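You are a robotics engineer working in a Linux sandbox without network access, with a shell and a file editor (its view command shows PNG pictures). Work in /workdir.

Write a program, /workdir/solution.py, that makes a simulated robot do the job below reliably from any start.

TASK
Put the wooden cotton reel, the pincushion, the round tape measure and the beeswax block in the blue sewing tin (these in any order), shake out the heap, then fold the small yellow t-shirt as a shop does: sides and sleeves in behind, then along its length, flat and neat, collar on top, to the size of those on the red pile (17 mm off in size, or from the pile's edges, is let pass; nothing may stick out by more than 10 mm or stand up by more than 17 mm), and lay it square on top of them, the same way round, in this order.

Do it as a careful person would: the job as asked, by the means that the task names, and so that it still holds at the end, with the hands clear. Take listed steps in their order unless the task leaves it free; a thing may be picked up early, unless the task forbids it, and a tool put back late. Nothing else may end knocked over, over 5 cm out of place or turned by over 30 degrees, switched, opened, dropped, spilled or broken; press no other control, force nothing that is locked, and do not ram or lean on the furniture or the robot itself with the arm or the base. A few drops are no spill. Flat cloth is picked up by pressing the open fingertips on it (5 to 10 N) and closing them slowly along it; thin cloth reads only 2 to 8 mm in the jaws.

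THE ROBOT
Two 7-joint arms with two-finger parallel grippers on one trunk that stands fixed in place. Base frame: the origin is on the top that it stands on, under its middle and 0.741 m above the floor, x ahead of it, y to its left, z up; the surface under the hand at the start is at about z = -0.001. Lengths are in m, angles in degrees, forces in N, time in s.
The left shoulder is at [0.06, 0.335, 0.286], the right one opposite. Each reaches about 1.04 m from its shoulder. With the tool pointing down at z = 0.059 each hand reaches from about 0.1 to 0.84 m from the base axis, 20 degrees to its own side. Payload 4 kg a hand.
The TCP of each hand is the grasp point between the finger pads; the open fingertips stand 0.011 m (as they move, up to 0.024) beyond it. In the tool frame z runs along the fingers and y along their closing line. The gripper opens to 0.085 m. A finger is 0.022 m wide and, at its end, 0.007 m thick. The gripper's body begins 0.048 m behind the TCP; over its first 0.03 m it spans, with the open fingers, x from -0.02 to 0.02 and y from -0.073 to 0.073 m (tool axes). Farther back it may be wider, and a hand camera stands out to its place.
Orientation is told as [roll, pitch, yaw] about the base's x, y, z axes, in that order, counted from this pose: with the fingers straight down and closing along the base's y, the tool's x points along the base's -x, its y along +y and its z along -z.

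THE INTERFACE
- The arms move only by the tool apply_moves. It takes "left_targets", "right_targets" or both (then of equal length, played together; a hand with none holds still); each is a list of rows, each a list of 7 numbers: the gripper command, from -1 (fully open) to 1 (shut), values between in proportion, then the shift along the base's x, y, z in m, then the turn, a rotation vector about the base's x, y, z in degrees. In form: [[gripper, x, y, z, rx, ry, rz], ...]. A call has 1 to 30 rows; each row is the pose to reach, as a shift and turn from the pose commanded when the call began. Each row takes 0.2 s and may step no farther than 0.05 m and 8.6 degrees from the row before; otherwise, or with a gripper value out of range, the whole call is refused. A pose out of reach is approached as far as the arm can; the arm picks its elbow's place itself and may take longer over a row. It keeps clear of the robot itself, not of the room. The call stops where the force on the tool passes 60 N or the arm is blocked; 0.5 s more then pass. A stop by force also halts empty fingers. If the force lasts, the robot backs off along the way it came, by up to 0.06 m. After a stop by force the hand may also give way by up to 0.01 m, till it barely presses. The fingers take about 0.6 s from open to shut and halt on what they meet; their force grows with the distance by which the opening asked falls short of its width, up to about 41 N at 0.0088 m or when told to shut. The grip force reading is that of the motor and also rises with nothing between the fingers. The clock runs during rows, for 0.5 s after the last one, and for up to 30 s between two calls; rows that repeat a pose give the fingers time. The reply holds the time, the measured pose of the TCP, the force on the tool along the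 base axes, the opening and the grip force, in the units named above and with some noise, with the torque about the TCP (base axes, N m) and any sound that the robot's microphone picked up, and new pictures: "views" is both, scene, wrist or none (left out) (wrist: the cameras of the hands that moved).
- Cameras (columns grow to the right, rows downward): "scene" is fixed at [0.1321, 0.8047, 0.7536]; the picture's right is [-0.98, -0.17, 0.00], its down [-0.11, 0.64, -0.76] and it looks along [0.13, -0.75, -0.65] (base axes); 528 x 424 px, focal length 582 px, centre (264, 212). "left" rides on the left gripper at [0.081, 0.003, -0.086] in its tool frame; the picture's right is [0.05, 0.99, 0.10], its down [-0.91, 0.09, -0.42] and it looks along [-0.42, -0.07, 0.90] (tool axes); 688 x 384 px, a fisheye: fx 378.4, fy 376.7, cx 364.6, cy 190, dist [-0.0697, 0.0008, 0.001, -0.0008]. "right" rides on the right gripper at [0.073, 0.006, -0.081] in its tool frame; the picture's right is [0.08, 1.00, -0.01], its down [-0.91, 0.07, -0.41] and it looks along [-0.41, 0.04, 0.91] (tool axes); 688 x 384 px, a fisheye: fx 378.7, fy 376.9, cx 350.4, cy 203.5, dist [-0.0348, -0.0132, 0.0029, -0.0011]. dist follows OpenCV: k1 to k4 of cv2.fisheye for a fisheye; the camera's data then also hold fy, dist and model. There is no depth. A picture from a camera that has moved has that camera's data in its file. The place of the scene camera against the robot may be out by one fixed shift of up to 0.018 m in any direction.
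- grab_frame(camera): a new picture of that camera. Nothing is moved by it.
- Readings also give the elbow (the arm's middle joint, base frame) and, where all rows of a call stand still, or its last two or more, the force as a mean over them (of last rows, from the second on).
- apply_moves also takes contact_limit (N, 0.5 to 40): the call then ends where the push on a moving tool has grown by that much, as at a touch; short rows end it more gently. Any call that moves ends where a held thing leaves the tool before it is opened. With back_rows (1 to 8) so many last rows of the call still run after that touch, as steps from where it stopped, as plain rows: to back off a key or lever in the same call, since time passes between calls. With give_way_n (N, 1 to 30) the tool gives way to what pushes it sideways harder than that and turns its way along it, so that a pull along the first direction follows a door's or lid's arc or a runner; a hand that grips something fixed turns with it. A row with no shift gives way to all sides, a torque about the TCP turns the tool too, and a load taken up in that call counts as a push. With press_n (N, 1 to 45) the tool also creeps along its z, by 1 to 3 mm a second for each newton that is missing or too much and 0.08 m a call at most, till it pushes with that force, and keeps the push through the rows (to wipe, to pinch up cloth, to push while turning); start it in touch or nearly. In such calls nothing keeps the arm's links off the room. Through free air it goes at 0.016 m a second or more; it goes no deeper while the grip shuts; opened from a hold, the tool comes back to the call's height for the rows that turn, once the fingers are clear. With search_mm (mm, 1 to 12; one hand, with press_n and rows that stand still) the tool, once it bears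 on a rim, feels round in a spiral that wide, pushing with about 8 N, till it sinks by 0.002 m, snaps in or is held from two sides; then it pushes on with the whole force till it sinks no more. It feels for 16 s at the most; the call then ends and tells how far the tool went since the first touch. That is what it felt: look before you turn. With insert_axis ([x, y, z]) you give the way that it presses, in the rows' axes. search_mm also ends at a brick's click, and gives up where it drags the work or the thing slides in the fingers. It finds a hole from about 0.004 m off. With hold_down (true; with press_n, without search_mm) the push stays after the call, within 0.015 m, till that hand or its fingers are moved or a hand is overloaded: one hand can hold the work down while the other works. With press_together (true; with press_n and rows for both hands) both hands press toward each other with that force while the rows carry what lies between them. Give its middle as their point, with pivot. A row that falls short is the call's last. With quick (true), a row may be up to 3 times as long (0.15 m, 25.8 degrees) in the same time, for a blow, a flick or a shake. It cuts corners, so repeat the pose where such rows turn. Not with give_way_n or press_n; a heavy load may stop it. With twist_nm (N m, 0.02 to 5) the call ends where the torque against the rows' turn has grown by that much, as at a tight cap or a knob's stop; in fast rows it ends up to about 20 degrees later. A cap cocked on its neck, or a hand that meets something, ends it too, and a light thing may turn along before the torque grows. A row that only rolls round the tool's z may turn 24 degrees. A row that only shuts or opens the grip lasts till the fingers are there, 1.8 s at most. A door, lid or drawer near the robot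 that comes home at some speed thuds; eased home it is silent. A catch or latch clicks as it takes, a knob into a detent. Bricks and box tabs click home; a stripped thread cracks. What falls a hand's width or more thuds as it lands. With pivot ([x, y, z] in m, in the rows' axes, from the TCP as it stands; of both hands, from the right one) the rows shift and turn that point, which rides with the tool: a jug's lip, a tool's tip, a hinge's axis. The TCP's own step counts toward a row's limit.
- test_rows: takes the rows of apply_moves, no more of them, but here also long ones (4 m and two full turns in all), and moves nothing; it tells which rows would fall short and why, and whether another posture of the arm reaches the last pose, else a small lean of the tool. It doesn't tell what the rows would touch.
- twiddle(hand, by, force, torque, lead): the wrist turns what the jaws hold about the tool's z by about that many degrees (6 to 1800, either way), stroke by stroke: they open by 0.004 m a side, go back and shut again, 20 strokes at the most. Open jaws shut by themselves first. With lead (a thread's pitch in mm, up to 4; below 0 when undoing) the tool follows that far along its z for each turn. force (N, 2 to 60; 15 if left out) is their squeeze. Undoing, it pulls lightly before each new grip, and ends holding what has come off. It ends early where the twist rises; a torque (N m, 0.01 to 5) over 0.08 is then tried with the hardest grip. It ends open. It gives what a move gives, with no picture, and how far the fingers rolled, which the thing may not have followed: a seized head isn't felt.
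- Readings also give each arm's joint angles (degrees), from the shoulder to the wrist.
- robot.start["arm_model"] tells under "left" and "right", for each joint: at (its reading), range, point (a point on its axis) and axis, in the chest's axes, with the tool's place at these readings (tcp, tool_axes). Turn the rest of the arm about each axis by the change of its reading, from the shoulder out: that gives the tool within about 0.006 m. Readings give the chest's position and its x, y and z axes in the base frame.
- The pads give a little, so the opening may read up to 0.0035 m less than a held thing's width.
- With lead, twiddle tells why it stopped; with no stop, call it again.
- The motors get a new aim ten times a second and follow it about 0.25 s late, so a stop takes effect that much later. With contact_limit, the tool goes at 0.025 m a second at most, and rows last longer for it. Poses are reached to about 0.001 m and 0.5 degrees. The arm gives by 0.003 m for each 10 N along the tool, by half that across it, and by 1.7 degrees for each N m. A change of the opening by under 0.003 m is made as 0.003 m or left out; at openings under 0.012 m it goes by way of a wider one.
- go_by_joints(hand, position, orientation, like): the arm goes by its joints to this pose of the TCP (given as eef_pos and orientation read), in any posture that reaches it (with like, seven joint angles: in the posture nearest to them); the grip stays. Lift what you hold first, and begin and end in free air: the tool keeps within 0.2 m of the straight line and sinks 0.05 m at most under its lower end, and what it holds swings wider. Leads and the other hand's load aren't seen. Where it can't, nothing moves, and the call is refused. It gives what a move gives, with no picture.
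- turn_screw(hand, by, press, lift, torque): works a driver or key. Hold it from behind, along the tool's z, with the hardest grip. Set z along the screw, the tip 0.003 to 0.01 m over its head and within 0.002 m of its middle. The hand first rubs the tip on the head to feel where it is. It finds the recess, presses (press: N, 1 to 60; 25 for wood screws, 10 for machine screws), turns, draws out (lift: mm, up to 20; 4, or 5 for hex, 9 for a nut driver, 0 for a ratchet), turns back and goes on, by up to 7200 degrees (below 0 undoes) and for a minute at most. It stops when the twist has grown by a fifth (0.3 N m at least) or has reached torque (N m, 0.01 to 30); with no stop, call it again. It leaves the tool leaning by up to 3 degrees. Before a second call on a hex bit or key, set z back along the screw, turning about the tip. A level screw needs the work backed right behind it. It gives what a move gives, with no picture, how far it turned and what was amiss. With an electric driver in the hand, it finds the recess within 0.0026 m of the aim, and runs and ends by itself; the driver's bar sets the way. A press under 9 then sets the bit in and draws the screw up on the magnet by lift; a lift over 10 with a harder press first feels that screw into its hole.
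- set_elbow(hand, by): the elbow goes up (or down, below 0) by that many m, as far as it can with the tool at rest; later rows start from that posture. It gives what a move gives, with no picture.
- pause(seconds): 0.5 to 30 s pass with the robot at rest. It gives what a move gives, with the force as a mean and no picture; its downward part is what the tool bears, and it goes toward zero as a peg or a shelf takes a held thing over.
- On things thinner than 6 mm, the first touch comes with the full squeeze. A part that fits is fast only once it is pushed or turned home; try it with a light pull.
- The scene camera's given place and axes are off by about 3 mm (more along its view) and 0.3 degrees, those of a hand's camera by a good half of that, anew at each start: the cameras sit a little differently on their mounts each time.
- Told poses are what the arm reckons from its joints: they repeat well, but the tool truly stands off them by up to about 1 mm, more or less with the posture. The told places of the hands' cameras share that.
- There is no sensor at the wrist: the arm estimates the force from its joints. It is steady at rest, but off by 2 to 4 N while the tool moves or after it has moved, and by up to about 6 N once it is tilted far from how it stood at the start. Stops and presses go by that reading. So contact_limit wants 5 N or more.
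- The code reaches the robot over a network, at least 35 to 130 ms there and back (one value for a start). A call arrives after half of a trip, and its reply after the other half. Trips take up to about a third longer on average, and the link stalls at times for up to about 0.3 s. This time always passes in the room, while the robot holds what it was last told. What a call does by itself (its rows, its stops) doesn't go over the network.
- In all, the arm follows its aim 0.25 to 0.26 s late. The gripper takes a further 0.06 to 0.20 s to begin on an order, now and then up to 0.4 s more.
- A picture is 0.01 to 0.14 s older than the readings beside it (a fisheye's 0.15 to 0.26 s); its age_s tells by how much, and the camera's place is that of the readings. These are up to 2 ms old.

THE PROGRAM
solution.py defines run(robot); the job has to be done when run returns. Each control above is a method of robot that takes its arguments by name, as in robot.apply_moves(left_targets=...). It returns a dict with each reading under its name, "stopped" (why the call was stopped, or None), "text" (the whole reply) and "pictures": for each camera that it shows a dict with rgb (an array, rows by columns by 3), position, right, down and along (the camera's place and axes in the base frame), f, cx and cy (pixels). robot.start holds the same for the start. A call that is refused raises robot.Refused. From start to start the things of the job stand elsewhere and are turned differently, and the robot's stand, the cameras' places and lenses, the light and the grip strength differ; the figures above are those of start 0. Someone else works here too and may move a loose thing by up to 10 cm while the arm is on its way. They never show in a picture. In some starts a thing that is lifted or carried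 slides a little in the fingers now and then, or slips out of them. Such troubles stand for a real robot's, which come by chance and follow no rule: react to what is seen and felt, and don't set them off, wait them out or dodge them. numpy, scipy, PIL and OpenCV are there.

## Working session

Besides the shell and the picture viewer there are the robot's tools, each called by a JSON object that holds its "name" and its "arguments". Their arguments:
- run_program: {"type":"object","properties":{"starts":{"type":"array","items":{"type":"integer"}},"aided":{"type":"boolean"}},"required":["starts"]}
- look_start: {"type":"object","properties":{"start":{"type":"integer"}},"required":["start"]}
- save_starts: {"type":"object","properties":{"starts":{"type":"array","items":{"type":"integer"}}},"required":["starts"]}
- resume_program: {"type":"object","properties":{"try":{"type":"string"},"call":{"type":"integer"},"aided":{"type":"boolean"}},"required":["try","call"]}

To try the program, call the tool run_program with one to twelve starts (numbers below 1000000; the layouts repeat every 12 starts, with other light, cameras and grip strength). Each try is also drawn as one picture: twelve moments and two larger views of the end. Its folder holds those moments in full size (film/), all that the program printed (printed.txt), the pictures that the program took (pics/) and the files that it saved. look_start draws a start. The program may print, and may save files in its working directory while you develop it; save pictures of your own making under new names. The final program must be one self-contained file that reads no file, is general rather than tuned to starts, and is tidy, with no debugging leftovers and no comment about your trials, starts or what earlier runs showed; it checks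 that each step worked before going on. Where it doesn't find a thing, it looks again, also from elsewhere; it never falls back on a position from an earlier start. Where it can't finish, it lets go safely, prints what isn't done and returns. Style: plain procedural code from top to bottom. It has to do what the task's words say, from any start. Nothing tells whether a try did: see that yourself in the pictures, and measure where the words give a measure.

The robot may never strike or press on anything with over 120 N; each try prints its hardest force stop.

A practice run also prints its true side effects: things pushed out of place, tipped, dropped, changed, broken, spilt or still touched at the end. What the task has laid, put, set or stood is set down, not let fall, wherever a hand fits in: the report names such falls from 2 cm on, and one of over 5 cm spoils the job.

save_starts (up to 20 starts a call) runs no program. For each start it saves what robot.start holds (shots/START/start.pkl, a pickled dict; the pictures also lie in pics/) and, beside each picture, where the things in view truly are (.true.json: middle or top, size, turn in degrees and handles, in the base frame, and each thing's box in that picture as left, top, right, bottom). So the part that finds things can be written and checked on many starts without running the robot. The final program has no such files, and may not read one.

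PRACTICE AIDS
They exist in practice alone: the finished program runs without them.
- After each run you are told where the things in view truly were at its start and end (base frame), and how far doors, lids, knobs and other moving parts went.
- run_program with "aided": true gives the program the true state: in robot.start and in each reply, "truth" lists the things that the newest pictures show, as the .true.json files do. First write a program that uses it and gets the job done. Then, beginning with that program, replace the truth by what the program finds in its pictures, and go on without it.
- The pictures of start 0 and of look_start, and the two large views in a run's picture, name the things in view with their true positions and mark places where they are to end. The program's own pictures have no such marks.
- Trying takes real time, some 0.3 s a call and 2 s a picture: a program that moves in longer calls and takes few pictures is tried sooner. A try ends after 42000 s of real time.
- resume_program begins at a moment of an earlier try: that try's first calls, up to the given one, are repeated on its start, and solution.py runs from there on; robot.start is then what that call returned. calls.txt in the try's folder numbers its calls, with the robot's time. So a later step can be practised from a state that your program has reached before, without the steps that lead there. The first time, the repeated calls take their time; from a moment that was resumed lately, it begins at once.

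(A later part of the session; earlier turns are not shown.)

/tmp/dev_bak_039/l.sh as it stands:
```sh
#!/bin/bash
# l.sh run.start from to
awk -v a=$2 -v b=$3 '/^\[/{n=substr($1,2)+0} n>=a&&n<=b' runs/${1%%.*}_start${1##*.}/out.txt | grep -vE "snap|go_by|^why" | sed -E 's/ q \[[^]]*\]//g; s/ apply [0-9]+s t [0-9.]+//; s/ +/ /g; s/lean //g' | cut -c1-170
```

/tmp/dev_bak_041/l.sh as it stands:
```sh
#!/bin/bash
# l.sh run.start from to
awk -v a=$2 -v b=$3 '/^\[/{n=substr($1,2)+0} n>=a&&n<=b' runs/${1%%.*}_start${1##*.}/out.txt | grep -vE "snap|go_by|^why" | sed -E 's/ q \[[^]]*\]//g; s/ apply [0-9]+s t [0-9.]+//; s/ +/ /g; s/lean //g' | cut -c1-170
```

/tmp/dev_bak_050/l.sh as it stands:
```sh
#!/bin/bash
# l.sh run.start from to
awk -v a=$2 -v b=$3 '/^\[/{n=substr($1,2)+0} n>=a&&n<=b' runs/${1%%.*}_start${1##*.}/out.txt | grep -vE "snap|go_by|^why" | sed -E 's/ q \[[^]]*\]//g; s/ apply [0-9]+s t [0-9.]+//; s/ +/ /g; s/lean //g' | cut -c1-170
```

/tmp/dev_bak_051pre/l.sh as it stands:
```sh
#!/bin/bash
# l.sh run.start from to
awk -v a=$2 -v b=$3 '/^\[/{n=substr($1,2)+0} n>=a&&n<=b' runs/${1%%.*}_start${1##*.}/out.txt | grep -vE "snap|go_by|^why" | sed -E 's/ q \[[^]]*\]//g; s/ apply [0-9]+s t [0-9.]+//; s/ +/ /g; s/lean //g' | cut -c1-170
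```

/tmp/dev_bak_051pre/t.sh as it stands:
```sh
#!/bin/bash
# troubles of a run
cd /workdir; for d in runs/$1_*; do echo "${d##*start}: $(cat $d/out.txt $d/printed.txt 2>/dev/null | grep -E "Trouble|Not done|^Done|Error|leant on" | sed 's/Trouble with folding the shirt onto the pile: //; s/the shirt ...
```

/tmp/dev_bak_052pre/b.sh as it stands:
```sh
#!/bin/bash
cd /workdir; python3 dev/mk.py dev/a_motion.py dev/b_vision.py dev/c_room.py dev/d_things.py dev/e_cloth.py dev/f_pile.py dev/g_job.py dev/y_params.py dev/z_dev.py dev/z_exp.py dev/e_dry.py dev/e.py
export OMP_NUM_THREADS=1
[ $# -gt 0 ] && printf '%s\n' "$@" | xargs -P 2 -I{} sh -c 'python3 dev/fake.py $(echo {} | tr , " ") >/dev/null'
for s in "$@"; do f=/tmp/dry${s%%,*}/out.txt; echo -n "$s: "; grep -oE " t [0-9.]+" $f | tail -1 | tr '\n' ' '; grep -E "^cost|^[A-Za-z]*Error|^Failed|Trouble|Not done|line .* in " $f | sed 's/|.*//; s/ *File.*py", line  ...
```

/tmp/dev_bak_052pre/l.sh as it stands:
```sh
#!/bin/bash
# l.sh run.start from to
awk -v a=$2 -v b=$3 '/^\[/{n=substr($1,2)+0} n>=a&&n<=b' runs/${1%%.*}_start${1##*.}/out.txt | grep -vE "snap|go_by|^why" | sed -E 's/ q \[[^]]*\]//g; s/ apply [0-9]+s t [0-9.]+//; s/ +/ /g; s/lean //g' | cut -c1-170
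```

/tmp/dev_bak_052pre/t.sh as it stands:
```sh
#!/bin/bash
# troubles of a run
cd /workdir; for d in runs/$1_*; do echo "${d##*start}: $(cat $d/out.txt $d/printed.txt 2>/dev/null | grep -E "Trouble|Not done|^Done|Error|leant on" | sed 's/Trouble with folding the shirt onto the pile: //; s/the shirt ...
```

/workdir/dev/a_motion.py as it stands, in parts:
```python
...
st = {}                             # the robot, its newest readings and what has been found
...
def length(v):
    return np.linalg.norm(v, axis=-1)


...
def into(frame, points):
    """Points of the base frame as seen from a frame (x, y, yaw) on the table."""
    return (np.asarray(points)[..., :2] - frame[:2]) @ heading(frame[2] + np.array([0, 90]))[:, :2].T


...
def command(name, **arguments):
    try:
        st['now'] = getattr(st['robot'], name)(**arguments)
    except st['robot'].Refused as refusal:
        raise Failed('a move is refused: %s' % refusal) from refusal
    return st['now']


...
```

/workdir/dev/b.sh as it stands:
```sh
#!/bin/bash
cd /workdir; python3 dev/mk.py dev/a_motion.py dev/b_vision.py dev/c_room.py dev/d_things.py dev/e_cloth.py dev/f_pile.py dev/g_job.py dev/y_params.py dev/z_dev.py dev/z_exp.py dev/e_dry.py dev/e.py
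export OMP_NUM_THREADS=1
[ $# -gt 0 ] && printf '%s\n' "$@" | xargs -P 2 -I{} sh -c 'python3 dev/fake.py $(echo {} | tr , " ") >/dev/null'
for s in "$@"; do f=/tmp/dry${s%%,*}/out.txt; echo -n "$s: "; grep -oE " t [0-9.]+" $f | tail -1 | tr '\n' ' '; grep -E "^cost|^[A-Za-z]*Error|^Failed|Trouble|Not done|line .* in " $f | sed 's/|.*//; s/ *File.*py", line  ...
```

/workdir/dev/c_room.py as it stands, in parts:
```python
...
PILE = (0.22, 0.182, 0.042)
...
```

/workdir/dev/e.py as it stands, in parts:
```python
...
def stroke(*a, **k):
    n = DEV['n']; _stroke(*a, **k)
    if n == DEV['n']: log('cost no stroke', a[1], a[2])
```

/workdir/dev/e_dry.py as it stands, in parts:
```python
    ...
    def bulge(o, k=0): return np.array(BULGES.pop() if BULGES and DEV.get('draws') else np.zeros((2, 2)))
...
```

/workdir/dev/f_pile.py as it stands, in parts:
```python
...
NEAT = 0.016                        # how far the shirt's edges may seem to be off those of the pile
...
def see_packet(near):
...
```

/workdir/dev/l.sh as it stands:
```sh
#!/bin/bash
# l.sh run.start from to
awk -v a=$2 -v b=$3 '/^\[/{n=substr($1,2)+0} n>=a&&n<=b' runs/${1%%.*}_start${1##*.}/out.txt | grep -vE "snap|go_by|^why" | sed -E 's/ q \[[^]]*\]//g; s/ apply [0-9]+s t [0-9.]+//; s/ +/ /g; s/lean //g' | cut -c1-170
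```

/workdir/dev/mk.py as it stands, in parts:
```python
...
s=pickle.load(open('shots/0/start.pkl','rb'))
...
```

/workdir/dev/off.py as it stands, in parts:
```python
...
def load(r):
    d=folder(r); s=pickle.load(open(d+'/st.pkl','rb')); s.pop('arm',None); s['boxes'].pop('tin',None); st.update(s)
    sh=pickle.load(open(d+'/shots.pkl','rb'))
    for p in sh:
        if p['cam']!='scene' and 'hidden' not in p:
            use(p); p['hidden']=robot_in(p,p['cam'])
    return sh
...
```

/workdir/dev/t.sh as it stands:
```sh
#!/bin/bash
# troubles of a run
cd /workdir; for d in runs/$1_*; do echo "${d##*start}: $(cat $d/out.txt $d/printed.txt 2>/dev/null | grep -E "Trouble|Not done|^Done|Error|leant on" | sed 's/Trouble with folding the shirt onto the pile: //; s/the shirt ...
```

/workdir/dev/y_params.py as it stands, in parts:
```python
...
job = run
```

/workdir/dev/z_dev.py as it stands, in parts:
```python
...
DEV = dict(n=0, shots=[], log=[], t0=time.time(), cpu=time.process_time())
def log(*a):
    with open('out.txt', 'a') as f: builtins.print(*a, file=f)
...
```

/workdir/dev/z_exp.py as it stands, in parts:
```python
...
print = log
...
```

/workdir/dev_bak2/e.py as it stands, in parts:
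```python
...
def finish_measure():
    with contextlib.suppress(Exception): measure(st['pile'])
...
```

View /workdir/pics/a.png

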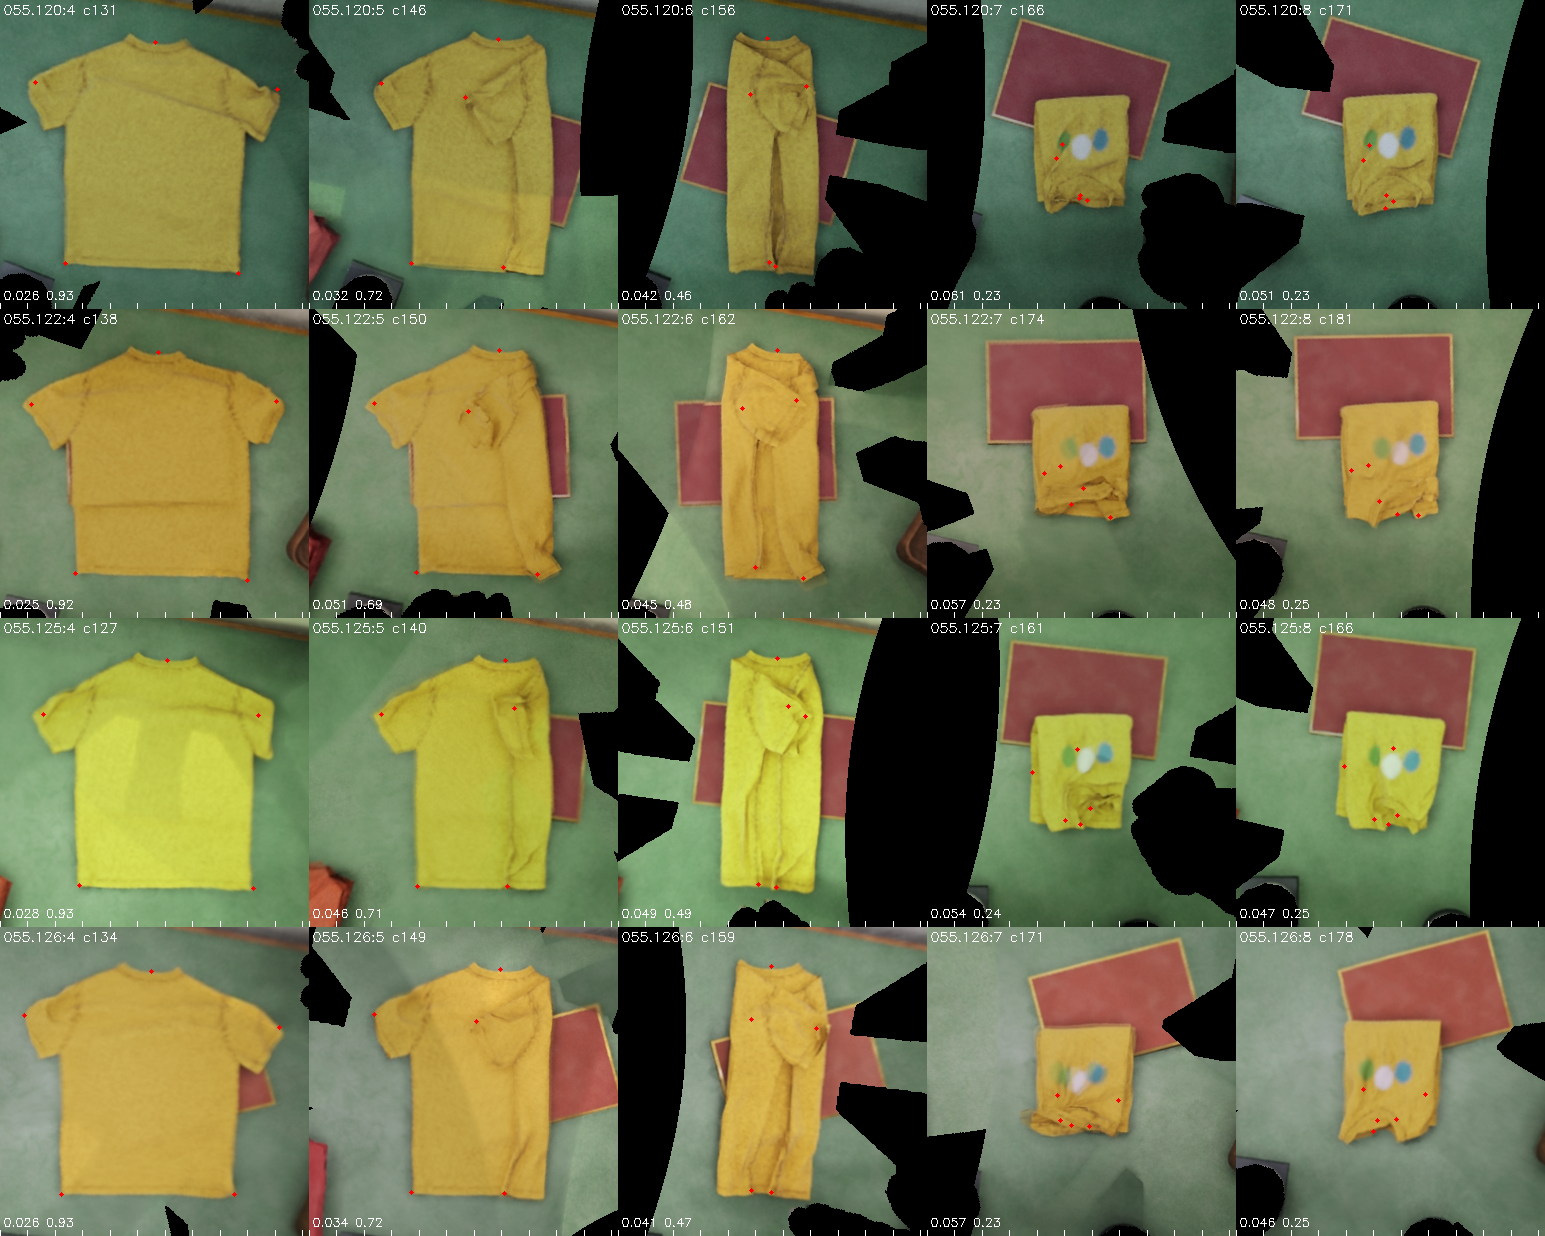

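```bash
cd /workdir && dev/l.sh 055.120 208 222 | cut -c1-200; tail -1 runs/055_start12*/out.txt | grep real | tr '\n' ' '; python3 - <<'E'
import pickle
sh=pickle.load(open('/workdir/runs/055_start120/shots.pkl','rb'))
for t in sh[-1]['truth']: print(t)
E
```

```text
## see_cloth call 208 
## overlap 0.83
## see_packet call 208 (array([0.002, 0.003]), 1, array([0.223, 0.169]))
[210] +3.1 | l [-0.002 0.483 0.163] 16 gap 0.0245 F [-0.5, -1.0, -1.4]
[212] +3.2 | l [0.006 0.539 0.163] 16 gap 0.0245 F [-0.7, 0.1, -1.6]
[214] +3.2 | l [0.013 0.594 0.162] 8 gap 0.0245 F [0.3, 0.2, -1.0]
[216] +3.1 | l [0.036 0.479 0.164] 25 gap 0.0245 F [0.8, 0.3, -2.4]
[218] +3.1 | l [0.043 0.535 0.161] 8 gap 0.0245 F [-0.1, 0.1, -1.4]
[220] +3.2 | l [0.051 0.589 0.162] 16 gap 0.0245 F [0.0, -0.8, -1.9]
[222] +3.1 | l [0.073 0.474 0.164] 25 gap 0.0245 F [0.4, -0.7, -1.1]
{'name': 'wooden cotton reel', 'centre': [0.444, 0.172, 0.029], 'size': [0.032, 0.032, 0.042], 'yaw': 168.0, 'tilt': 0, 'foot_top_z': [0.008, 0.05]}
{'name': 'blue sewing tin inside', 'top': [0.41, 0.127, 0.008], 'size': [0.13, 0.16], 'yaw': 97.0}
{'name': 'pincushion', 'centre': [0.375, 0.158, 0.028], 'size': [0.048, 0.048, 0.04], 'yaw': 9.0, 'tilt': 0, 'foot_top_z': [0.008, 0.048]}
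{'name': 'round tape measure', 'centre': [0.387, 0.1, 0.017], 'size': [0.05, 0.05, 0.018], 'yaw': -3.0, 'tilt': 0, 'foot_top_z': [0.008, 0.026]}
{'name': 'beeswax block', 'centre': [0.447, 0.1, 0.018], 'size': [0.045, 0.028, 0.02], 'yaw': 97.0, 'tilt': 0, 'foot_top_z': [0.008, 0.028]}
{'name': 'small yellow t-shirt', 'centre': [0.074, 0.527, 0.046], 'corners': [[0.201, 0.589, 0.042], [-0.005, 0.623, 0.04], [-0.026, 0.466, 0.043], [0.164, 0.43, 0.049]], 'top_z': 0.069, 'own_corners': [[0.182, 0.523, 0.044], [0.172, 0.507, 0.044], [0.057, 0.493, 0.047], [0.082, 0.476, 0.047]], 'lies_open': 0.25, 'neck': [0.176, 0.507, 0.046]}
{'name': 'dark willow basket', 'centre': [0.402, -0.233, 0.03], 'size': [0.3, 0.23, 0.075], 'yaw': 14.0, 'tilt': 0, 'foot_top_z': [-0.007, 0.068]}
{'name': 'blue sewing tin', 'centre': [0.41, 0.127, 0.021], 'size': [0.14, 0.17, 0.035], 'yaw': 97.0, 'tilt': 0, 'foot_top_z': [0.004, 0.039]}
{'name': 'folded red t-shirt', 'centre': [0.08, 0.527, 0.024], 'size': [0.189, 0.229, 0.021], 'yaw': -99.0, 'tilt': 0, 'foot_top_z': [0.013, 0.034]}
{'name': 'mending board', 'centre': [0.397, 0.194, -0.002], 'size': [0.29, 0.19, 0.011], 'yaw': -86.0, 'tilt': 0, 'foot_top_z': [-0.007, 0.004]}
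{'name': 'folded red t-shirt', 'centre': [0.08, 0.523, 0.003], 'size': [0.189, 0.229, 0.021], 'yaw': -101.0, 'tilt': 0, 'foot_top_z': [-0.01, 0.015]}tail: option used in invalid context -- 1
```

```bash
cd /workdir && cp dev/e_main.py dev/e.py && cat >> dev/e.py <<'E'
def report(tag):
    packet, outline = see_packet(st['pile']); s = DEV.get('shirt') or dict(top_z=0, centre=[0, 0, 0])
    log('@@', tag, 'top', round(1000 * (s['top_z'] - st['table_z'] - 0.042)), 'mean', round(1000 * (s['centre'][2] - st['table_z'] - 0.042)), into(st['pile'], packet), np.ptp(outline, axis=0), 'bulge', round(length(bulge(outline, NEAT)[1]), 3))
    return packet
def pass_a(packet, h=0.005):
    for spot in itertools.product(np.linspace(-0.076, 0.076, 5), (-0.056, 0, 0.056)): stroke(packet, spot, spot, PILE[2] + h)
def pass_b(packet, h=0.005):
    for spot in itertools.product((-0.066, -0.006, 0.054), (-0.058, -0.029, 0, 0.029, 0.058)): stroke(packet, spot, spot, PILE[2] + h, closings=(0, 45, 135, 90))
def pass_c(packet): pass_a(packet, -0.001)
def sweep(packet):
    for y in (0, -0.05, 0.05): stroke(packet, (-0.07, y), (0.075, y), PILE[2] + 0.018)
def rest(packet): command('pause', seconds=8)
def main():
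    try:
        job(st['robot'])
        if not st['left undone']:
            packet = report('start')
            odd = int(st['robot'].start['left_eef_pos'][0] * 1e4) % 2
            for f in ((pass_b, pass_c, sweep, pass_a, rest) if odd else (pass_c, pass_b, rest, sweep, pass_b)):
                f(packet); packet = report(f.__name__)
    finally: finish_measure()
E
dev/b.sh 0 7; grep "@@" /tmp/dry0/out.txt /tmp/dry7/out.txt; tail -5 /tmp/dry0/out.txt | cut -c1-200
```

```text
0:  t 989.9 
7:  t 1279.8 
/tmp/dry0/out.txt:@@ start top 70 mean -10 [-0.     0.001] [0.22  0.182] bulge 0.0
/tmp/dry0/out.txt:@@ pass_c top 70 mean -10 [-0.     0.001] [0.22  0.182] bulge 0.0
/tmp/dry0/out.txt:@@ pass_b top 70 mean -10 [-0.     0.001] [0.22  0.182] bulge 0.0
/tmp/dry0/out.txt:@@ rest top 70 mean -10 [-0.     0.001] [0.22  0.182] bulge 0.0
/tmp/dry0/out.txt:@@ sweep top 70 mean -10 [-0.     0.001] [0.22  0.182] bulge 0.0
/tmp/dry0/out.txt:@@ pass_b top 70 mean -10 [-0.     0.001] [0.22  0.182] bulge 0.0
/tmp/dry7/out.txt:@@ start top 69 mean -10 [0.    0.001] [0.22  0.182] bulge 0.0
/tmp/dry7/out.txt:@@ pass_b top 69 mean -10 [0.    0.001] [0.22  0.182] bulge 0.0
/tmp/dry7/out.txt:@@ pass_c top 69 mean -10 [0.    0.001] [0.22  0.182] bulge 0.0
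/tmp/dry7/out.txt:@@ sweep top 69 mean -10 [0.    0.001] [0.22  0.182] bulge 0.0
/tmp/dry7/out.txt:@@ pass_a top 69 mean -10 [0.    0.001] [0.22  0.182] bulge 0.0
/tmp/dry7/out.txt:@@ rest top 69 mean -10 [0.    0.001] [0.22  0.182] bulge 0.0
[353] apply 0s t 988.2 +1.3 | l [-0.075  0.505  0.377] lean 26 gap 0.025 F [0.0, 0.0, 0.0] q [-159, -5, 1, 100, -21, 101, 85]
[354] snap#56 left  top 0.111 open 0.21 own [[0.135, 0.086, 0.001], [0.121, 0.158, 0.001], [0.223, 0.223, 0.0], [0.051, 0.104, 0.0]] neck [0.142, 0.253, 0.005]
[355] apply 0s t 989.9 +1.7 | l [0.019 0.556 0.377] lean 26 gap 0.025 F [0.0, 0.0, 0.0] q [-153, -13, -11, 106, -27, 96, 68]
[356] snap#57 left  top 0.111 open 0.21 own [[0.135, 0.086, 0.001], [0.121, 0.158, 0.001], [0.223, 0.223, 0.0], [0.051, 0.104, 0.0]] neck [0.142, 0.253, 0.005]
real total 39
```

{"name": "run_program", "arguments": {"starts": [132,133,134,135,136,137,138,139,140,141,142,143], "aided": true}}

```text
start 132: the program ran to its end; ended at 993 s after 358 calls; force stops 0; side effects: none; picture: runs/056_start132/film.png
truly, at the start (base frame, m): wooden cotton reel middle [0.423, 0.25, 0.032], turned 168.0 degrees; blue sewing tin inside top [0.415, 0.13, 0.015], turned 97.0 degrees; pincushion middle [0.454, 0.296, 0.031], turned 8.0 degrees; round tape measure middle [0.363, 0.304, 0.02], turned -3.0 degrees; beeswax block middle [0.333, 0.249, 0.021], turned 60.0 degrees; small yellow t-shirt middle [0.125, 0.166, 0.032], its own corners (two of the hem, then the upper outer ends) [[0.135, 0.086, 0.001], [0.121, 0.158, 0.001], [0.223, 0.223, 0.001], [0.051, 0.104, 0.001]], the middle of its top edge [0.142, 0.253, 0.005], 21% lying open; blue sewing tin middle [0.415, 0.13, 0.028], turned 97.0 degrees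; mending board middle [0.407, 0.199, 0.005], turned -83.0 degrees; dark willow basket middle [0.402, -0.233, 0.037], turned 14.0 degrees; folded red t-shirt middle [0.081, 0.527, 0.031], turned -99.0 degrees
truly, at the end (base frame, m): wooden cotton reel middle [0.452, 0.164, 0.036], turned 169.0 degrees; blue sewing tin inside top [0.415, 0.128, 0.015], turned 97.0 degrees; pincushion middle [0.384, 0.154, 0.035], turned 8.0 degrees; round tape measure middle [0.392, 0.092, 0.024], turned -3.0 degrees; beeswax block middle [0.458, 0.104, 0.025], turned 97.0 degrees; small yellow t-shirt middle [0.145, 0.508, 0.05], its own corners (two of the hem, then the upper outer ends) [[0.208, 0.521, 0.041], [0.198, 0.494, 0.045], [0.176, 0.555, 0.056], [0.167, 0.46, 0.055]], the middle of its top edge [0.242, 0.465, 0.002], 24% lying open; folded red t-shirt middle [0.081, 0.527, 0.031], turned -99.0 degrees; folded red t-shirt middle [0.08, 0.523, 0.01], turned -101.0 degrees

start 133: the program ran to its end; ended at 1429 s after 530 calls; force stops 0; side effects: none; picture: runs/056_start133/film.png
truly, at the start (base frame, m): wooden cotton reel middle [0.469, 0.173, 0.022], turned -149.0 degrees; blue sewing tin inside top [0.49, 0.042, 0.005], turned 107.0 degrees; pincushion middle [0.472, 0.23, 0.021], turned 50.0 degrees; round tape measure middle [0.393, 0.204, 0.01], turned -54.0 degrees; beeswax block middle [0.424, 0.135, 0.011], turned 85.0 degrees; small yellow t-shirt middle [0.168, 0.163, 0.022], its own corners (two of the hem, then the upper outer ends) [[0.149, 0.084, -0.008], [0.162, 0.157, -0.009], [0.28, 0.183, -0.009], [0.078, 0.129, -0.009]], the middle of its top edge [0.213, 0.239, -0.004], 21% lying open; blue sewing tin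 middle [0.49, 0.042, 0.019], turned 107.0 degrees; mending board middle [0.469, 0.109, -0.004], turned -73.0 degrees; dark willow basket middle [0.391, -0.208, 0.028], turned 12.0 degrees; blue shorts middle [0.417, 0.742, 0.042], its own corners (two of the hem, then the upper outer ends) [[0.432, 0.802, 0.011], [0.341, 0.737, 0.011], [0.316, 0.751, 0.036], [0.416, 0.843, 0.015]], the middle of its top edge [0.336, 0.712, 0.055], 19% lying open
truly, at the end (base frame, m): wooden cotton reel middle [0.516, 0.076, 0.026], turned -117.0 degrees; blue sewing tin inside top [0.49, 0.035, 0.005], turned 108.0 degrees; pincushion middle [0.447, 0.064, 0.025], turned 52.0 degrees; round tape measure middle [0.474, -0.008, 0.014], turned -53.0 degrees; beeswax block middle [0.533, 0.015, 0.015], turned 109.0 degrees; small yellow t-shirt middle [0.244, 0.536, 0.029], its own corners (two of the hem, then the upper outer ends) [[0.249, 0.542, -0.008], [0.249, 0.502, -0.008], [0.245, 0.512, 0.031], [0.26, 0.554, 0.016]], the middle of its top edge [0.261, 0.532, -0.008], 20% lying open; folded red t-shirt middle [0.109, 0.534, 0.021], turned -93.0 degrees; folded red t-shirt middle [0.11, 0.528, 0.0], turned -94.0 degrees

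start 134: the program ran to its end; ended at 1422 s after 505 calls; force stops 0; side effects: none; picture: runs/056_start134/film.png
truly, at the start (base frame, m): wooden cotton reel middle [0.481, 0.24, 0.023], turned 55.0 degrees; blue sewing tin inside top [0.45, 0.138, 0.006], turned -84.0 degrees; pincushion middle [0.45, 0.32, 0.022], turned -138.0 degrees; round tape measure middle [0.371, 0.301, 0.011], turned 22.0 degrees; beeswax block middle [0.368, 0.236, 0.012], turned 25.0 degrees; small yellow t-shirt middle [0.153, 0.093, 0.023], its own corners (two of the hem, then the upper outer ends) [[0.177, 0.015, -0.007], [0.151, 0.084, -0.007], [0.242, 0.165, -0.008], [0.091, 0.02, -0.008]], the middle of its top edge [0.155, 0.182, -0.003], 21% lying open; blue sewing tin middle [0.45, 0.138, 0.02], turned -84.0 degrees; mending board middle [0.439, 0.198, -0.003], turned -78.0 degrees; dark willow basket middle [0.403, -0.25, 0.029], turned -20.0 degrees
truly, at the end (base frame, m): wooden cotton reel middle [0.481, 0.177, 0.027], turned 54.0 degrees; blue sewing tin inside top [0.448, 0.139, 0.006], turned -83.0 degrees; pincushion middle [0.415, 0.168, 0.026], turned -137.0 degrees; round tape measure middle [0.422, 0.107, 0.015], turned 22.0 degrees; beeswax block middle [0.49, 0.11, 0.016], turned 7.0 degrees; small yellow t-shirt middle [0.246, 0.534, 0.037], its own corners (two of the hem, then the upper outer ends) [[0.235, 0.583, 0.035], [0.218, 0.511, 0.043], [0.277, 0.546, 0.022], [0.288, 0.513, 0.004]], the middle of its top edge [0.274, 0.535, -0.006], 21% lying open; folded red t-shirt middle [0.129, 0.543, 0.022], turned -100.0 degrees; folded red t-shirt middle [0.134, 0.53, 0.001], turned -98.0 degrees

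start 135: the program ran to its end; ended at 1134 s after 406 calls; force stops 0; side effects: none; picture: runs/056_start135/film.png
truly, at the start (base frame, m): wooden cotton reel middle [0.513, 0.202, 0.03], turned 99.0 degrees; blue sewing tin inside top [0.463, 0.102, 0.013], turned 91.0 degrees; pincushion middle [0.515, 0.264, 0.029], turned -179.0 degrees; round tape measure middle [0.406, 0.274, 0.018], turned 10.0 degrees; beeswax block middle [0.405, 0.216, 0.019], turned -171.0 degrees; small yellow t-shirt middle [0.213, 0.087, 0.029], its own corners (two of the hem, then the upper outer ends) [[0.209, 0.006, -0.001], [0.208, 0.08, -0.001], [0.321, 0.125, -0.001], [0.13, 0.04, -0.001]], the middle of its top edge [0.246, 0.17, 0.003], 21% lying open; blue sewing tin middle [0.463, 0.102, 0.026], turned 91.0 degrees; mending board middle [0.451, 0.16, 0.003], turned -90.0 degrees; folded red t-shirt middle [0.205, 0.502, 0.029], turned -85.0 degrees; folded red t-shirt middle [0.209, 0.503, 0.008], turned -86.0 degrees; dark willow basket middle [0.346, -0.235, 0.035], turned 30.0 degrees; blue shorts middle [0.353, 0.772, 0.05], its own corners (two of the hem, then the upper outer ends) [[0.408, 0.801, 0.019], [0.299, 0.825, 0.019], [0.292, 0.853, 0.043], [0.427, 0.839, 0.022]], the middle of its top edge [0.277, 0.813, 0.063], 20% lying open; wicker basket middle [0.343, 0.773, 0.035], turned -23.0 degrees
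truly, at the end (base frame, m): wooden cotton reel middle [0.497, 0.146, 0.036], turned 101.0 degrees; blue sewing tin inside top [0.46, 0.109, 0.018], turned 90.0 degrees; pincushion middle [0.427, 0.141, 0.035], turned -179.0 degrees; round tape measure middle [0.43, 0.078, 0.029], turned 10.0 degrees; beeswax block middle [0.497, 0.084, 0.03], turned -179.0 degrees; small yellow t-shirt middle [0.362, -0.023, 0.026], its own corners (two of the hem, then the upper outer ends) [[0.348, -0.028, 0.051], [0.379, -0.011, 0.058], [0.403, -0.058, 0.017], [0.318, -0.105, 0.02]], the middle of its top edge [0.369, -0.061, 0.004], 19% lying open; blue sewing tin middle [0.46, 0.11, 0.031], turned 90.0 degrees; mending board middle [0.451, 0.16, 0.003], turned -90.0 degrees; folded red t-shirt middle [0.21, 0.509, 0.029], turned -87.0 degrees; folded red t-shirt middle [0.211, 0.511, 0.008], turned -87.0 degrees

start 136: the program ran to its end; ended at 1098 s after 408 calls; force stops 0; side effects: none; picture: runs/056_start136/film.png
truly, at the start (base frame, m): wooden cotton reel middle [0.48, -0.374, 0.032], turned -80.0 degrees; blue sewing tin inside top [0.448, -0.483, 0.015], turned 88.0 degrees; pincushion middle [0.503, -0.293, 0.031], turned -141.0 degrees; round tape measure middle [0.422, -0.298, 0.02], turned -178.0 degrees; beeswax block middle [0.394, -0.371, 0.021], turned -83.0 degrees; small yellow t-shirt middle [0.158, -0.46, 0.031], its own corners (two of the hem, then the upper outer ends) [[0.159, -0.541, 0.001], [0.154, -0.467, 0.001], [0.263, -0.415, 0.001], [0.078, -0.513, 0.001]], the middle of its top edge [0.184, -0.375, 0.005], 21% lying open; blue sewing tin middle [0.448, -0.483, 0.028], turned 88.0 degrees; blue shorts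 middle [0.388, 0.218, 0.052], its own corners (two of the hem, then the upper outer ends) [[0.399, 0.28, 0.021], [0.312, 0.209, 0.021], [0.286, 0.221, 0.045], [0.38, 0.319, 0.024]], the middle of its top edge [0.309, 0.184, 0.065], 19% lying open; mending board middle [0.45, -0.413, 0.005], turned -92.0 degrees; wicker basket middle [0.38, 0.212, 0.037], turned 29.0 degrees
truly, at the end (base frame, m): wooden cotton reel middle [0.49, -0.448, 0.036], turned -80.0 degrees; blue sewing tin inside top [0.448, -0.478, 0.015], turned 88.0 degrees; pincushion middle [0.415, -0.447, 0.035], turned -140.0 degrees; round tape measure middle [0.421, -0.51, 0.024], turned -177.0 degrees; beeswax block middle [0.488, -0.51, 0.025], turned -92.0 degrees; small yellow t-shirt middle [0.311, -0.076, 0.049], its own corners (two of the hem, then the upper outer ends) [[0.319, -0.029, 0.024], [0.325, -0.094, 0.024], [0.322, -0.02, 0.051], [0.364, -0.122, 0.026]], the middle of its top edge [0.33, -0.067, 0.002], 18% lying open; folded red t-shirt middle [0.197, -0.101, 0.031], turned -78.0 degrees; folded red t-shirt middle [0.202, -0.094, 0.01], turned -79.0 degrees

start 137: the program ran to its end; ended at 964 s after 384 calls; force stops 0; side effects: none; picture: runs/056_start137/film.png
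truly, at the start (base frame, m): wooden cotton reel middle [0.493, 0.154, 0.031], turned 51.0 degrees; blue sewing tin inside top [0.452, 0.039, 0.014], turned 84.0 degrees; pincushion middle [0.533, 0.203, 0.03], turned 24.0 degrees; round tape measure middle [0.419, 0.219, 0.019], turned 4.0 degrees; beeswax block middle [0.435, 0.147, 0.02], turned -155.0 degrees; small yellow t-shirt middle [0.152, 0.1, 0.031], its own corners (two of the hem, then the upper outer ends) [[0.172, 0.021, 0.0], [0.15, 0.092, 0.0], [0.243, 0.169, 0.0], [0.087, 0.03, 0.0]], the middle of its top edge [0.158, 0.189, 0.005], 21% lying open; blue sewing tin middle [0.452, 0.039, 0.028], turned 84.0 degrees; mending board middle [0.459, 0.108, 0.005], turned -96.0 degrees
truly, at the end (base frame, m): wooden cotton reel middle [0.412, 0.011, 0.035], turned 98.0 degrees; blue sewing tin inside top [0.452, 0.039, 0.014], turned 85.0 degrees; pincushion middle [0.478, 0.005, 0.034], turned 25.0 degrees; round tape measure middle [0.487, 0.067, 0.023], turned 3.0 degrees; beeswax block middle [0.42, 0.075, 0.024], turned 175.0 degrees; small yellow t-shirt middle [0.296, 0.481, 0.04], its own corners (two of the hem, then the upper outer ends) [[0.306, 0.507, 0.014], [0.299, 0.458, 0.004], [0.315, 0.489, 0.02], [0.351, 0.428, 0.018]], the middle of its top edge [0.3, 0.457, 0.001], 19% lying open; folded red t-shirt middle [0.167, 0.509, 0.03], turned -105.0 degrees; folded red t-shirt middle [0.177, 0.497, 0.009], turned -105.0 degrees

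start 138: the program ran to its end; ended at 2426 s after 784 calls; force stops 0; side effects: none; picture: runs/056_start138/film.png
truly, at the start (base frame, m): wooden cotton reel middle [0.471, 0.147, 0.026], turned 156.0 degrees; blue sewing tin inside top [0.478, 0.024, 0.009], turned 124.0 degrees; pincushion middle [0.439, 0.198, 0.025], turned 138.0 degrees; round tape measure middle [0.38, 0.166, 0.014], turned 160.0 degrees; beeswax block middle [0.386, 0.081, 0.015], turned -141.0 degrees; small yellow t-shirt middle [0.184, 0.113, 0.026], its own corners (two of the hem, then the upper outer ends) [[0.181, 0.032, -0.004], [0.18, 0.105, -0.004], [0.292, 0.151, -0.005], [0.102, 0.064, -0.005]], the middle of its top edge [0.217, 0.196, -0.001], 21% lying open; blue shorts middle [0.444, 0.724, 0.046], its own corners (two of the hem, then the upper outer ends) [[0.507, 0.717, 0.015], [0.43, 0.798, 0.015], [0.44, 0.825, 0.04], [0.544, 0.738, 0.019]], the middle of its top edge [0.405, 0.8, 0.059], 20% lying open; wicker basket middle [0.437, 0.73, 0.032], turned -57.0 degrees; blue sewing tin middle [0.478, 0.024, 0.023], turned 124.0 degrees; mending board middle [0.452, 0.078, 0.0], turned -67.0 degrees; folded red t-shirt middle [0.171, 0.513, 0.025], turned -82.0 degrees; folded red t-shirt middle [0.176, 0.515, 0.004], turned -84.0 degrees
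truly, at the end (base frame, m): wooden cotton reel middle [0.493, 0.077, 0.03], turned 156.0 degrees; blue sewing tin inside top [0.479, 0.026, 0.009], turned 124.0 degrees; pincushion middle [0.523, 0.024, 0.029], turned 148.0 degrees; round tape measure middle [0.47, -0.016, 0.018], turned 115.0 degrees; beeswax block middle [0.428, 0.043, 0.019], turned -146.0 degrees; small yellow t-shirt middle [0.302, 0.515, 0.042], its own corners (two of the hem, then the upper outer ends) [[0.319, 0.554, 0.002], [0.329, 0.491, -0.003], [0.279, 0.563, 0.045], [0.32, 0.466, 0.022]], the middle of its top edge [0.323, 0.509, -0.004], 15% lying open; folded red t-shirt middle [0.175, 0.518, 0.025], turned -87.0 degrees; folded red t-shirt middle [0.178, 0.518, 0.004], turned -87.0 degrees

start 139: the program ran to its end; ended at 1638 s after 538 calls; force stops 0; side effects: none; picture: runs/056_start139/film.png
truly, at the start (base frame, m): wooden cotton reel middle [0.331, 0.143, 0.025], turned 35.0 degrees; blue sewing tin inside top [0.395, 0.043, 0.008], turned 142.0 degrees; pincushion middle [0.247, 0.173, 0.024], turned 81.0 degrees; round tape measure middle [0.21, 0.102, 0.013], turned 67.0 degrees; beeswax block middle [0.285, 0.079, 0.014], turned -70.0 degrees; small yellow t-shirt middle [0.171, -0.161, 0.025], its own corners (two of the hem, then the upper outer ends) [[0.237, -0.208, -0.005], [0.174, -0.169, -0.005], [0.196, -0.05, -0.006], [0.167, -0.257, -0.006]], the middle of its top edge [0.117, -0.091, -0.001], 21% lying open; blue sewing tin middle [0.395, 0.043, 0.022], turned 142.0 degrees; mending board middle [0.33, 0.077, -0.001], turned -33.0 degrees; dark willow basket middle [0.517, -0.305, 0.031], turned 36.0 degrees
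truly, at the end (base frame, m): wooden cotton reel middle [0.4, 0.081, 0.029], turned 36.0 degrees; blue sewing tin inside top [0.397, 0.038, 0.008], turned 141.0 degrees; pincushion middle [0.355, 0.031, 0.028], turned 79.0 degrees; round tape measure middle [0.404, -0.007, 0.017], turned 66.0 degrees; beeswax block middle [0.448, 0.043, 0.018], turned -39.0 degrees; small yellow t-shirt middle [-0.124, 0.14, 0.045], its own corners (two of the hem, then the upper outer ends) [[-0.056, 0.244, 0.047], [-0.033, 0.157, 0.047], [-0.116, 0.176, 0.047], [-0.085, 0.085, 0.052]], the middle of its top edge [-0.067, 0.238, 0.05], 27% lying open; blue sewing tin middle [0.397, 0.038, 0.022], turned 141.0 degrees; mending board middle [0.334, 0.082, -0.001], turned -33.0 degrees; dark willow basket middle [0.517, -0.305, 0.031], turned 36.0 degrees; folded red t-shirt middle [-0.118, 0.151, 0.024], turned -45.0 degrees; folded red t-shirt middle [-0.11, 0.156, 0.003], turned -46.0 degrees

start 140: the program ran to its end; ended at 1058 s after 410 calls; force stops 0; side effects: none; picture: runs/056_start140/film.png
truly, at the start (base frame, m): wooden cotton reel middle [0.518, -0.006, 0.027], turned -38.0 degrees; blue sewing tin inside top [0.421, -0.092, 0.01], turned 76.0 degrees; pincushion middle [0.519, 0.073, 0.026], turned 48.0 degrees; round tape measure middle [0.454, 0.085, 0.015], turned 134.0 degrees; beeswax block middle [0.406, 0.021, 0.016], turned -32.0 degrees; small yellow t-shirt middle [0.178, -0.023, 0.026], its own corners (two of the hem, then the upper outer ends) [[0.179, -0.104, -0.004], [0.174, -0.031, -0.004], [0.283, 0.022, -0.004], [0.098, -0.076, -0.004]], the middle of its top edge [0.205, 0.061, 0.0], 21% lying open; folded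 red t-shirt middle [0.273, 0.348, 0.026], turned -115.0 degrees; blue sewing tin middle [0.421, -0.092, 0.023], turned 76.0 degrees; folded red t-shirt middle [0.271, 0.339, 0.005], turned -117.0 degrees; mending board middle [0.451, -0.027, 0.0], turned -110.0 degrees
truly, at the end (base frame, m): wooden cotton reel middle [0.381, -0.108, 0.031], turned -35.0 degrees; blue sewing tin inside top [0.421, -0.089, 0.01], turned 76.0 degrees; pincushion middle [0.448, -0.119, 0.03], turned 93.0 degrees; round tape measure middle [0.395, -0.048, 0.019], turned 136.0 degrees; beeswax block middle [0.467, -0.064, 0.02], turned -14.0 degrees; small yellow t-shirt middle [0.395, 0.288, 0.036], its own corners (two of the hem, then the upper outer ends) [[0.403, 0.314, 0.006], [0.381, 0.243, 0.007], [0.403, 0.272, 0.003], [0.405, 0.258, 0.03]], the middle of its top edge [0.4, 0.291, -0.004], 19% lying open; folded red t-shirt middle [0.28, 0.348, 0.026], turned -117.0 degrees; folded red t-shirt middle [0.278, 0.335, 0.005], turned -117.0 degrees

start 141: the program ran to its end; ended at 1150 s after 416 calls; force stops 0; side effects: none; picture: runs/056_start141/film.png
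truly, at the start (base frame, m): wooden cotton reel middle [0.418, 0.3, 0.029], turned 77.0 degrees; blue sewing tin inside top [0.415, 0.177, 0.012], turned 111.0 degrees; pincushion middle [0.396, 0.352, 0.028], turned 87.0 degrees; round tape measure middle [0.289, 0.313, 0.017], turned -104.0 degrees; beeswax block middle [0.313, 0.256, 0.018], turned -174.0 degrees; small yellow t-shirt middle [0.102, 0.154, 0.028], its own corners (two of the hem, then the upper outer ends) [[0.108, 0.073, -0.002], [0.098, 0.146, -0.002], [0.204, 0.205, -0.002], [0.026, 0.096, -0.002]], the middle of its top edge [0.124, 0.24, 0.002], 21% lying open; blue sewing tin middle [0.415, 0.177, 0.025], turned 111.0 degrees; mending board middle [0.386, 0.233, 0.002], turned -65.0 degrees; dark willow basket middle [0.348, -0.216, 0.034], turned -11.0 degrees
truly, at the end (base frame, m): wooden cotton reel middle [0.441, 0.224, 0.033], turned 78.0 degrees; blue sewing tin inside top [0.418, 0.18, 0.012], turned 111.0 degrees; pincushion middle [0.376, 0.201, 0.032], turned 88.0 degrees; round tape measure middle [0.399, 0.141, 0.021], turned -104.0 degrees; beeswax block middle [0.463, 0.168, 0.022], turned -157.0 degrees; small yellow t-shirt middle [0.081, 0.535, 0.05], its own corners (two of the hem, then the upper outer ends) [[0.11, 0.577, 0.039], [0.118, 0.501, 0.039], [0.121, 0.454, 0.042], [0.031, 0.577, 0.052]], the middle of its top edge [0.109, 0.571, -0.002], 20% lying open; folded red t-shirt middle [-0.009, 0.504, 0.028], turned -76.0 degrees; folded red t-shirt middle [0.0, 0.501, 0.007], turned -78.0 degrees

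start 142: the program ran to its end; ended at 1071 s after 383 calls; force stops 0; side effects: none; picture: runs/056_start142/film.png
truly, at the start (base frame, m): wooden cotton reel middle [0.477, 0.137, 0.022], turned 13.0 degrees; blue sewing tin inside top [0.41, 0.017, 0.005], turned 88.0 degrees; pincushion middle [0.461, 0.19, 0.021], turned -15.0 degrees; round tape measure middle [0.365, 0.191, 0.01], turned -57.0 degrees; beeswax block middle [0.37, 0.135, 0.011], turned -159.0 degrees; small yellow t-shirt middle [0.171, 0.076, 0.022], its own corners (two of the hem, then the upper outer ends) [[0.16, -0.005, -0.008], [0.165, 0.069, -0.008], [0.281, 0.105, -0.009], [0.084, 0.035, -0.009]], the middle of its top edge [0.21, 0.155, -0.004], 21% lying open; blue sewing tin middle [0.41, 0.017, 0.019], turned 88.0 degrees; mending board middle [0.413, 0.087, -0.004], turned -92.0 degrees; folded red t-shirt middle [0.191, 0.504, 0.021], turned -100.0 degrees; folded red t-shirt middle [0.192, 0.496, 0.0], turned -101.0 degrees; dark willow basket middle [0.314, -0.279, 0.028], turned -8.0 degrees; blue shorts middle [0.308, 0.771, 0.042], its own corners (two of the hem, then the upper outer ends) [[0.348, 0.818, 0.011], [0.238, 0.801, 0.011], [0.222, 0.824, 0.036], [0.352, 0.861, 0.015]], the middle of its top edge [0.222, 0.781, 0.055], 19% lying open
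truly, at the end (base frame, m): wooden cotton reel middle [0.369, -0.009, 0.026], turned 13.0 degrees; blue sewing tin inside top [0.407, 0.021, 0.005], turned 87.0 degrees; pincushion middle [0.437, -0.008, 0.025], turned -16.0 degrees; round tape measure middle [0.44, 0.053, 0.014], turned -57.0 degrees; beeswax block middle [0.375, 0.057, 0.015], turned 177.0 degrees; small yellow t-shirt middle [0.317, 0.494, 0.035], its own corners (two of the hem, then the upper outer ends) [[0.329, 0.545, 0.003], [0.334, 0.488, -0.005], [0.323, 0.543, 0.036], [0.333, 0.44, 0.017]], the middle of its top edge [0.316, 0.508, -0.008], 17% lying open; blue shorts middle [0.308, 0.771, 0.042], its own corners (two of the hem, then the upper outer ends) [[0.348, 0.818, 0.011], [0.238, 0.801, 0.011], [0.222, 0.824, 0.036], [0.352, 0.861, 0.015]], the middle of its top edge [0.222, 0.781, 0.055], 19% lying open; wicker basket middle [0.298, 0.769, 0.028], turned -1.0 degrees; folded red t-shirt middle [0.186, 0.506, 0.021], turned -101.0 degrees

start 143: the program ran to its end; ended at 1502 s after 513 calls; force stops 0; side effects: mended tee is still touched; picture: runs/056_start143/film.png
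truly, at the start (base frame, m): wooden cotton reel middle [0.36, 0.068, 0.023], turned -79.0 degrees; blue sewing tin inside top [0.39, -0.043, 0.006], turned -46.0 degrees; pincushion middle [0.321, 0.126, 0.022], turned -8.0 degrees; round tape measure middle [0.247, 0.062, 0.011], turned 72.0 degrees; beeswax block middle [0.304, 0.023, 0.012], turned 53.0 degrees; small yellow t-shirt middle [0.094, -0.114, 0.022], its own corners (two of the hem, then the upper outer ends) [[0.133, -0.186, -0.008], [0.094, -0.123, -0.008], [0.167, -0.026, -0.008], [0.048, -0.198, -0.008]], the middle of its top edge [0.079, -0.027, -0.003], 21% lying open; blue sewing tin middle [0.39, -0.043, 0.019], turned -46.0 degrees; mending board middle [0.352, 0.013, -0.004], turned -48.0 degrees
truly, at the end (base frame, m): wooden cotton reel middle [0.394, 0.012, 0.027], turned -79.0 degrees; blue sewing tin inside top [0.388, -0.041, 0.006], turned -46.0 degrees; pincushion middle [0.344, -0.037, 0.026], turned -8.0 degrees; round tape measure middle [0.386, -0.079, 0.015], turned 72.0 degrees; beeswax block middle [0.437, -0.036, 0.016], turned 44.0 degrees; small yellow t-shirt middle [-0.014, 0.221, 0.048], its own corners (two of the hem, then the upper outer ends) [[0.004, 0.278, 0.033], [0.023, 0.22, 0.041], [-0.022, 0.253, 0.042], [0.035, 0.216, 0.05]], the middle of its top edge [0.029, 0.262, -0.008], 19% lying open; folded red t-shirt middle [-0.081, 0.178, 0.022], turned -47.0 degrees; folded red t-shirt middle [-0.073, 0.183, 0.001], turned -52.0 degrees; blue shorts middle [-0.178, 0.475, 0.043], its own corners (two of the hem, then the upper outer ends) [[-0.14, 0.525, 0.012], [-0.249, 0.5, 0.012], [-0.267, 0.523, 0.036], [-0.139, 0.568, 0.015]], the middle of its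 top edge [-0.264, 0.48, 0.056], 20% lying open; wicker basket middle [-0.187, 0.472, 0.028], turned 2.0 degrees
```

```bash
cd /workdir; dev/t.sh 056; for s in {132..143}; do echo "== $s"; grep "@@" runs/056_start$s/out.txt; done
```

```text
132: Done.;
133: a side is not folded in straight;is still tangled;Done.;
134: the front of is not on top;the fingers find no cloth;Done.;
135: is not of the size of the red ones;the arms do not reach;the arms do not reach;the arms do not reach;the cloth left a hand;Not done: folding onto the pile;
136: Done.;
137: Done.;
138: is not of the size of the red ones;the fingers find no cloth;is still tangled;Done.;
139: Done.;
140: Done.;
141: Done.;
142: Done.;
143: Done.;
== 132
@@ start top 28 mean 10 [-0.007  0.   ] [0.228 0.178] bulge 0.002
@@ pass_b top 27 mean 10 [-0.008  0.   ] [0.231 0.179] bulge 0.002
@@ pass_c top 27 mean 10 [-0.019  0.002] [0.228 0.18 ] bulge 0.002
@@ sweep top 50 mean 12 [ 0.059 -0.009] [0.21  0.194] bulge 0.017
@@ pass_a top 44 mean 8 [ 0.062 -0.008] [0.214 0.188] bulge 0.015
@@ rest top 44 mean 8 [ 0.066 -0.008] [0.217 0.189] bulge 0.013
== 133
@@ start top 34 mean 11 [ 0.01  -0.005] [0.226 0.184] bulge 0.004
@@ pass_b top 31 mean 11 [ 0.01  -0.005] [0.224 0.186] bulge 0.004
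@@ pass_c top 31 mean 11 [ 0.016 -0.002] [0.226 0.188] bulge 0.004
== 134
@@ start top 32 mean 10 [ 0.002 -0.001] [0.23 0.19] bulge 0.006
@@ pass_c top 30 mean 10 [0.002 0.001] [0.236 0.189] bulge 0.006
@@ pass_b top 30 mean 9 [0.001 0.002] [0.234 0.189] bulge 0.005
@@ rest top 30 mean 9 [0.001 0.002] [0.234 0.189] bulge 0.005
== 135
== 136
@@ start top 29 mean 11 [-0.003  0.005] [0.226 0.176] bulge 0.004
@@ pass_c top 29 mean 11 [-0.003  0.008] [0.229 0.178] bulge 0.005
@@ pass_b top 26 mean 11 [-0.005  0.004] [0.228 0.182] bulge 0.004
@@ rest top 26 mean 11 [-0.005  0.009] [0.224 0.178] bulge 0.004
== 137
@@ start top 30 mean 11 [0.006 0.001] [0.218 0.184] bulge 0.008
@@ pass_b top 29 mean 11 [ 0.004 -0.002] [0.22  0.182] bulge 0.006
@@ pass_c top 29 mean 11 [0.004 0.003] [0.222 0.18 ] bulge 0.006
== 138
@@ start top 29 mean 10 [ 0.004 -0.008] [0.221 0.189] bulge 0.005
@@ pass_c top 29 mean 10 [ 0.008 -0.01 ] [0.222 0.187] bulge 0.003
@@ pass_b top 28 mean 10 [ 0.009 -0.008] [0.223 0.189] bulge 0.003
@@ rest top 28 mean 10 [ 0.008 -0.008] [0.223 0.19 ] bulge 0.004
== 139
@@ start top 30 mean 11 [ 0.004 -0.005] [0.229 0.187] bulge 0.006
@@ pass_c top 28 mean 10 [0.    0.003] [0.228 0.185] bulge 0.004
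@@ pass_b top 26 mean 10 [0.    0.002] [0.227 0.185] bulge 0.004
@@ rest top 26 mean 10 [0.    0.002] [0.228 0.187] bulge 0.005
@@ sweep top 26 mean 10 [ 0.002 -0.   ] [0.229 0.187] bulge 0.004
@@ pass_b top 26 mean 10 [0.001 0.001] [0.228 0.186] bulge 0.005
== 140
@@ start top 29 mean 11 [-0.007 -0.005] [0.226 0.194] bulge 0.008
@@ pass_c top 29 mean 10 [ 0.005 -0.002] [0.224 0.19 ] bulge 0.006
@@ pass_b top 28 mean 10 [-0.001 -0.005] [0.227 0.193] bulge 0.006
@@ rest top 28 mean 10 [-0.002 -0.004] [0.225 0.194] bulge 0.007
== 141
@@ start top 35 mean 12 [-0.005  0.001] [0.23  0.187] bulge 0.01
@@ pass_c top 32 mean 11 [-0.005  0.009] [0.234 0.187] bulge 0.01
@@ pass_b top 29 mean 11 [-0.004  0.01 ] [0.235 0.189] bulge 0.01
@@ rest top 29 mean 11 [-0.003  0.009] [0.238 0.188] bulge 0.009
== 142
@@ start top 31 mean 11 [ 0.007 -0.001] [0.226 0.187] bulge 0.003
@@ pass_b top 31 mean 10 [0.01  0.001] [0.227 0.189] bulge 0.005
@@ pass_c top 30 mean 10 [0.015 0.005] [0.226 0.188] bulge 0.004
== 143
@@ start top 29 mean 10 [ 0.002 -0.001] [0.225 0.189] bulge 0.004
@@ pass_c top 28 mean 9 [ 0.002 -0.002] [0.228 0.187] bulge 0.003
@@ pass_b top 28 mean 9 [ 0.002 -0.002] [0.227 0.186] bulge 0.003
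@@ rest top 28 mean 9 [ 0.002 -0.001] [0.228 0.188] bulge 0.003
```

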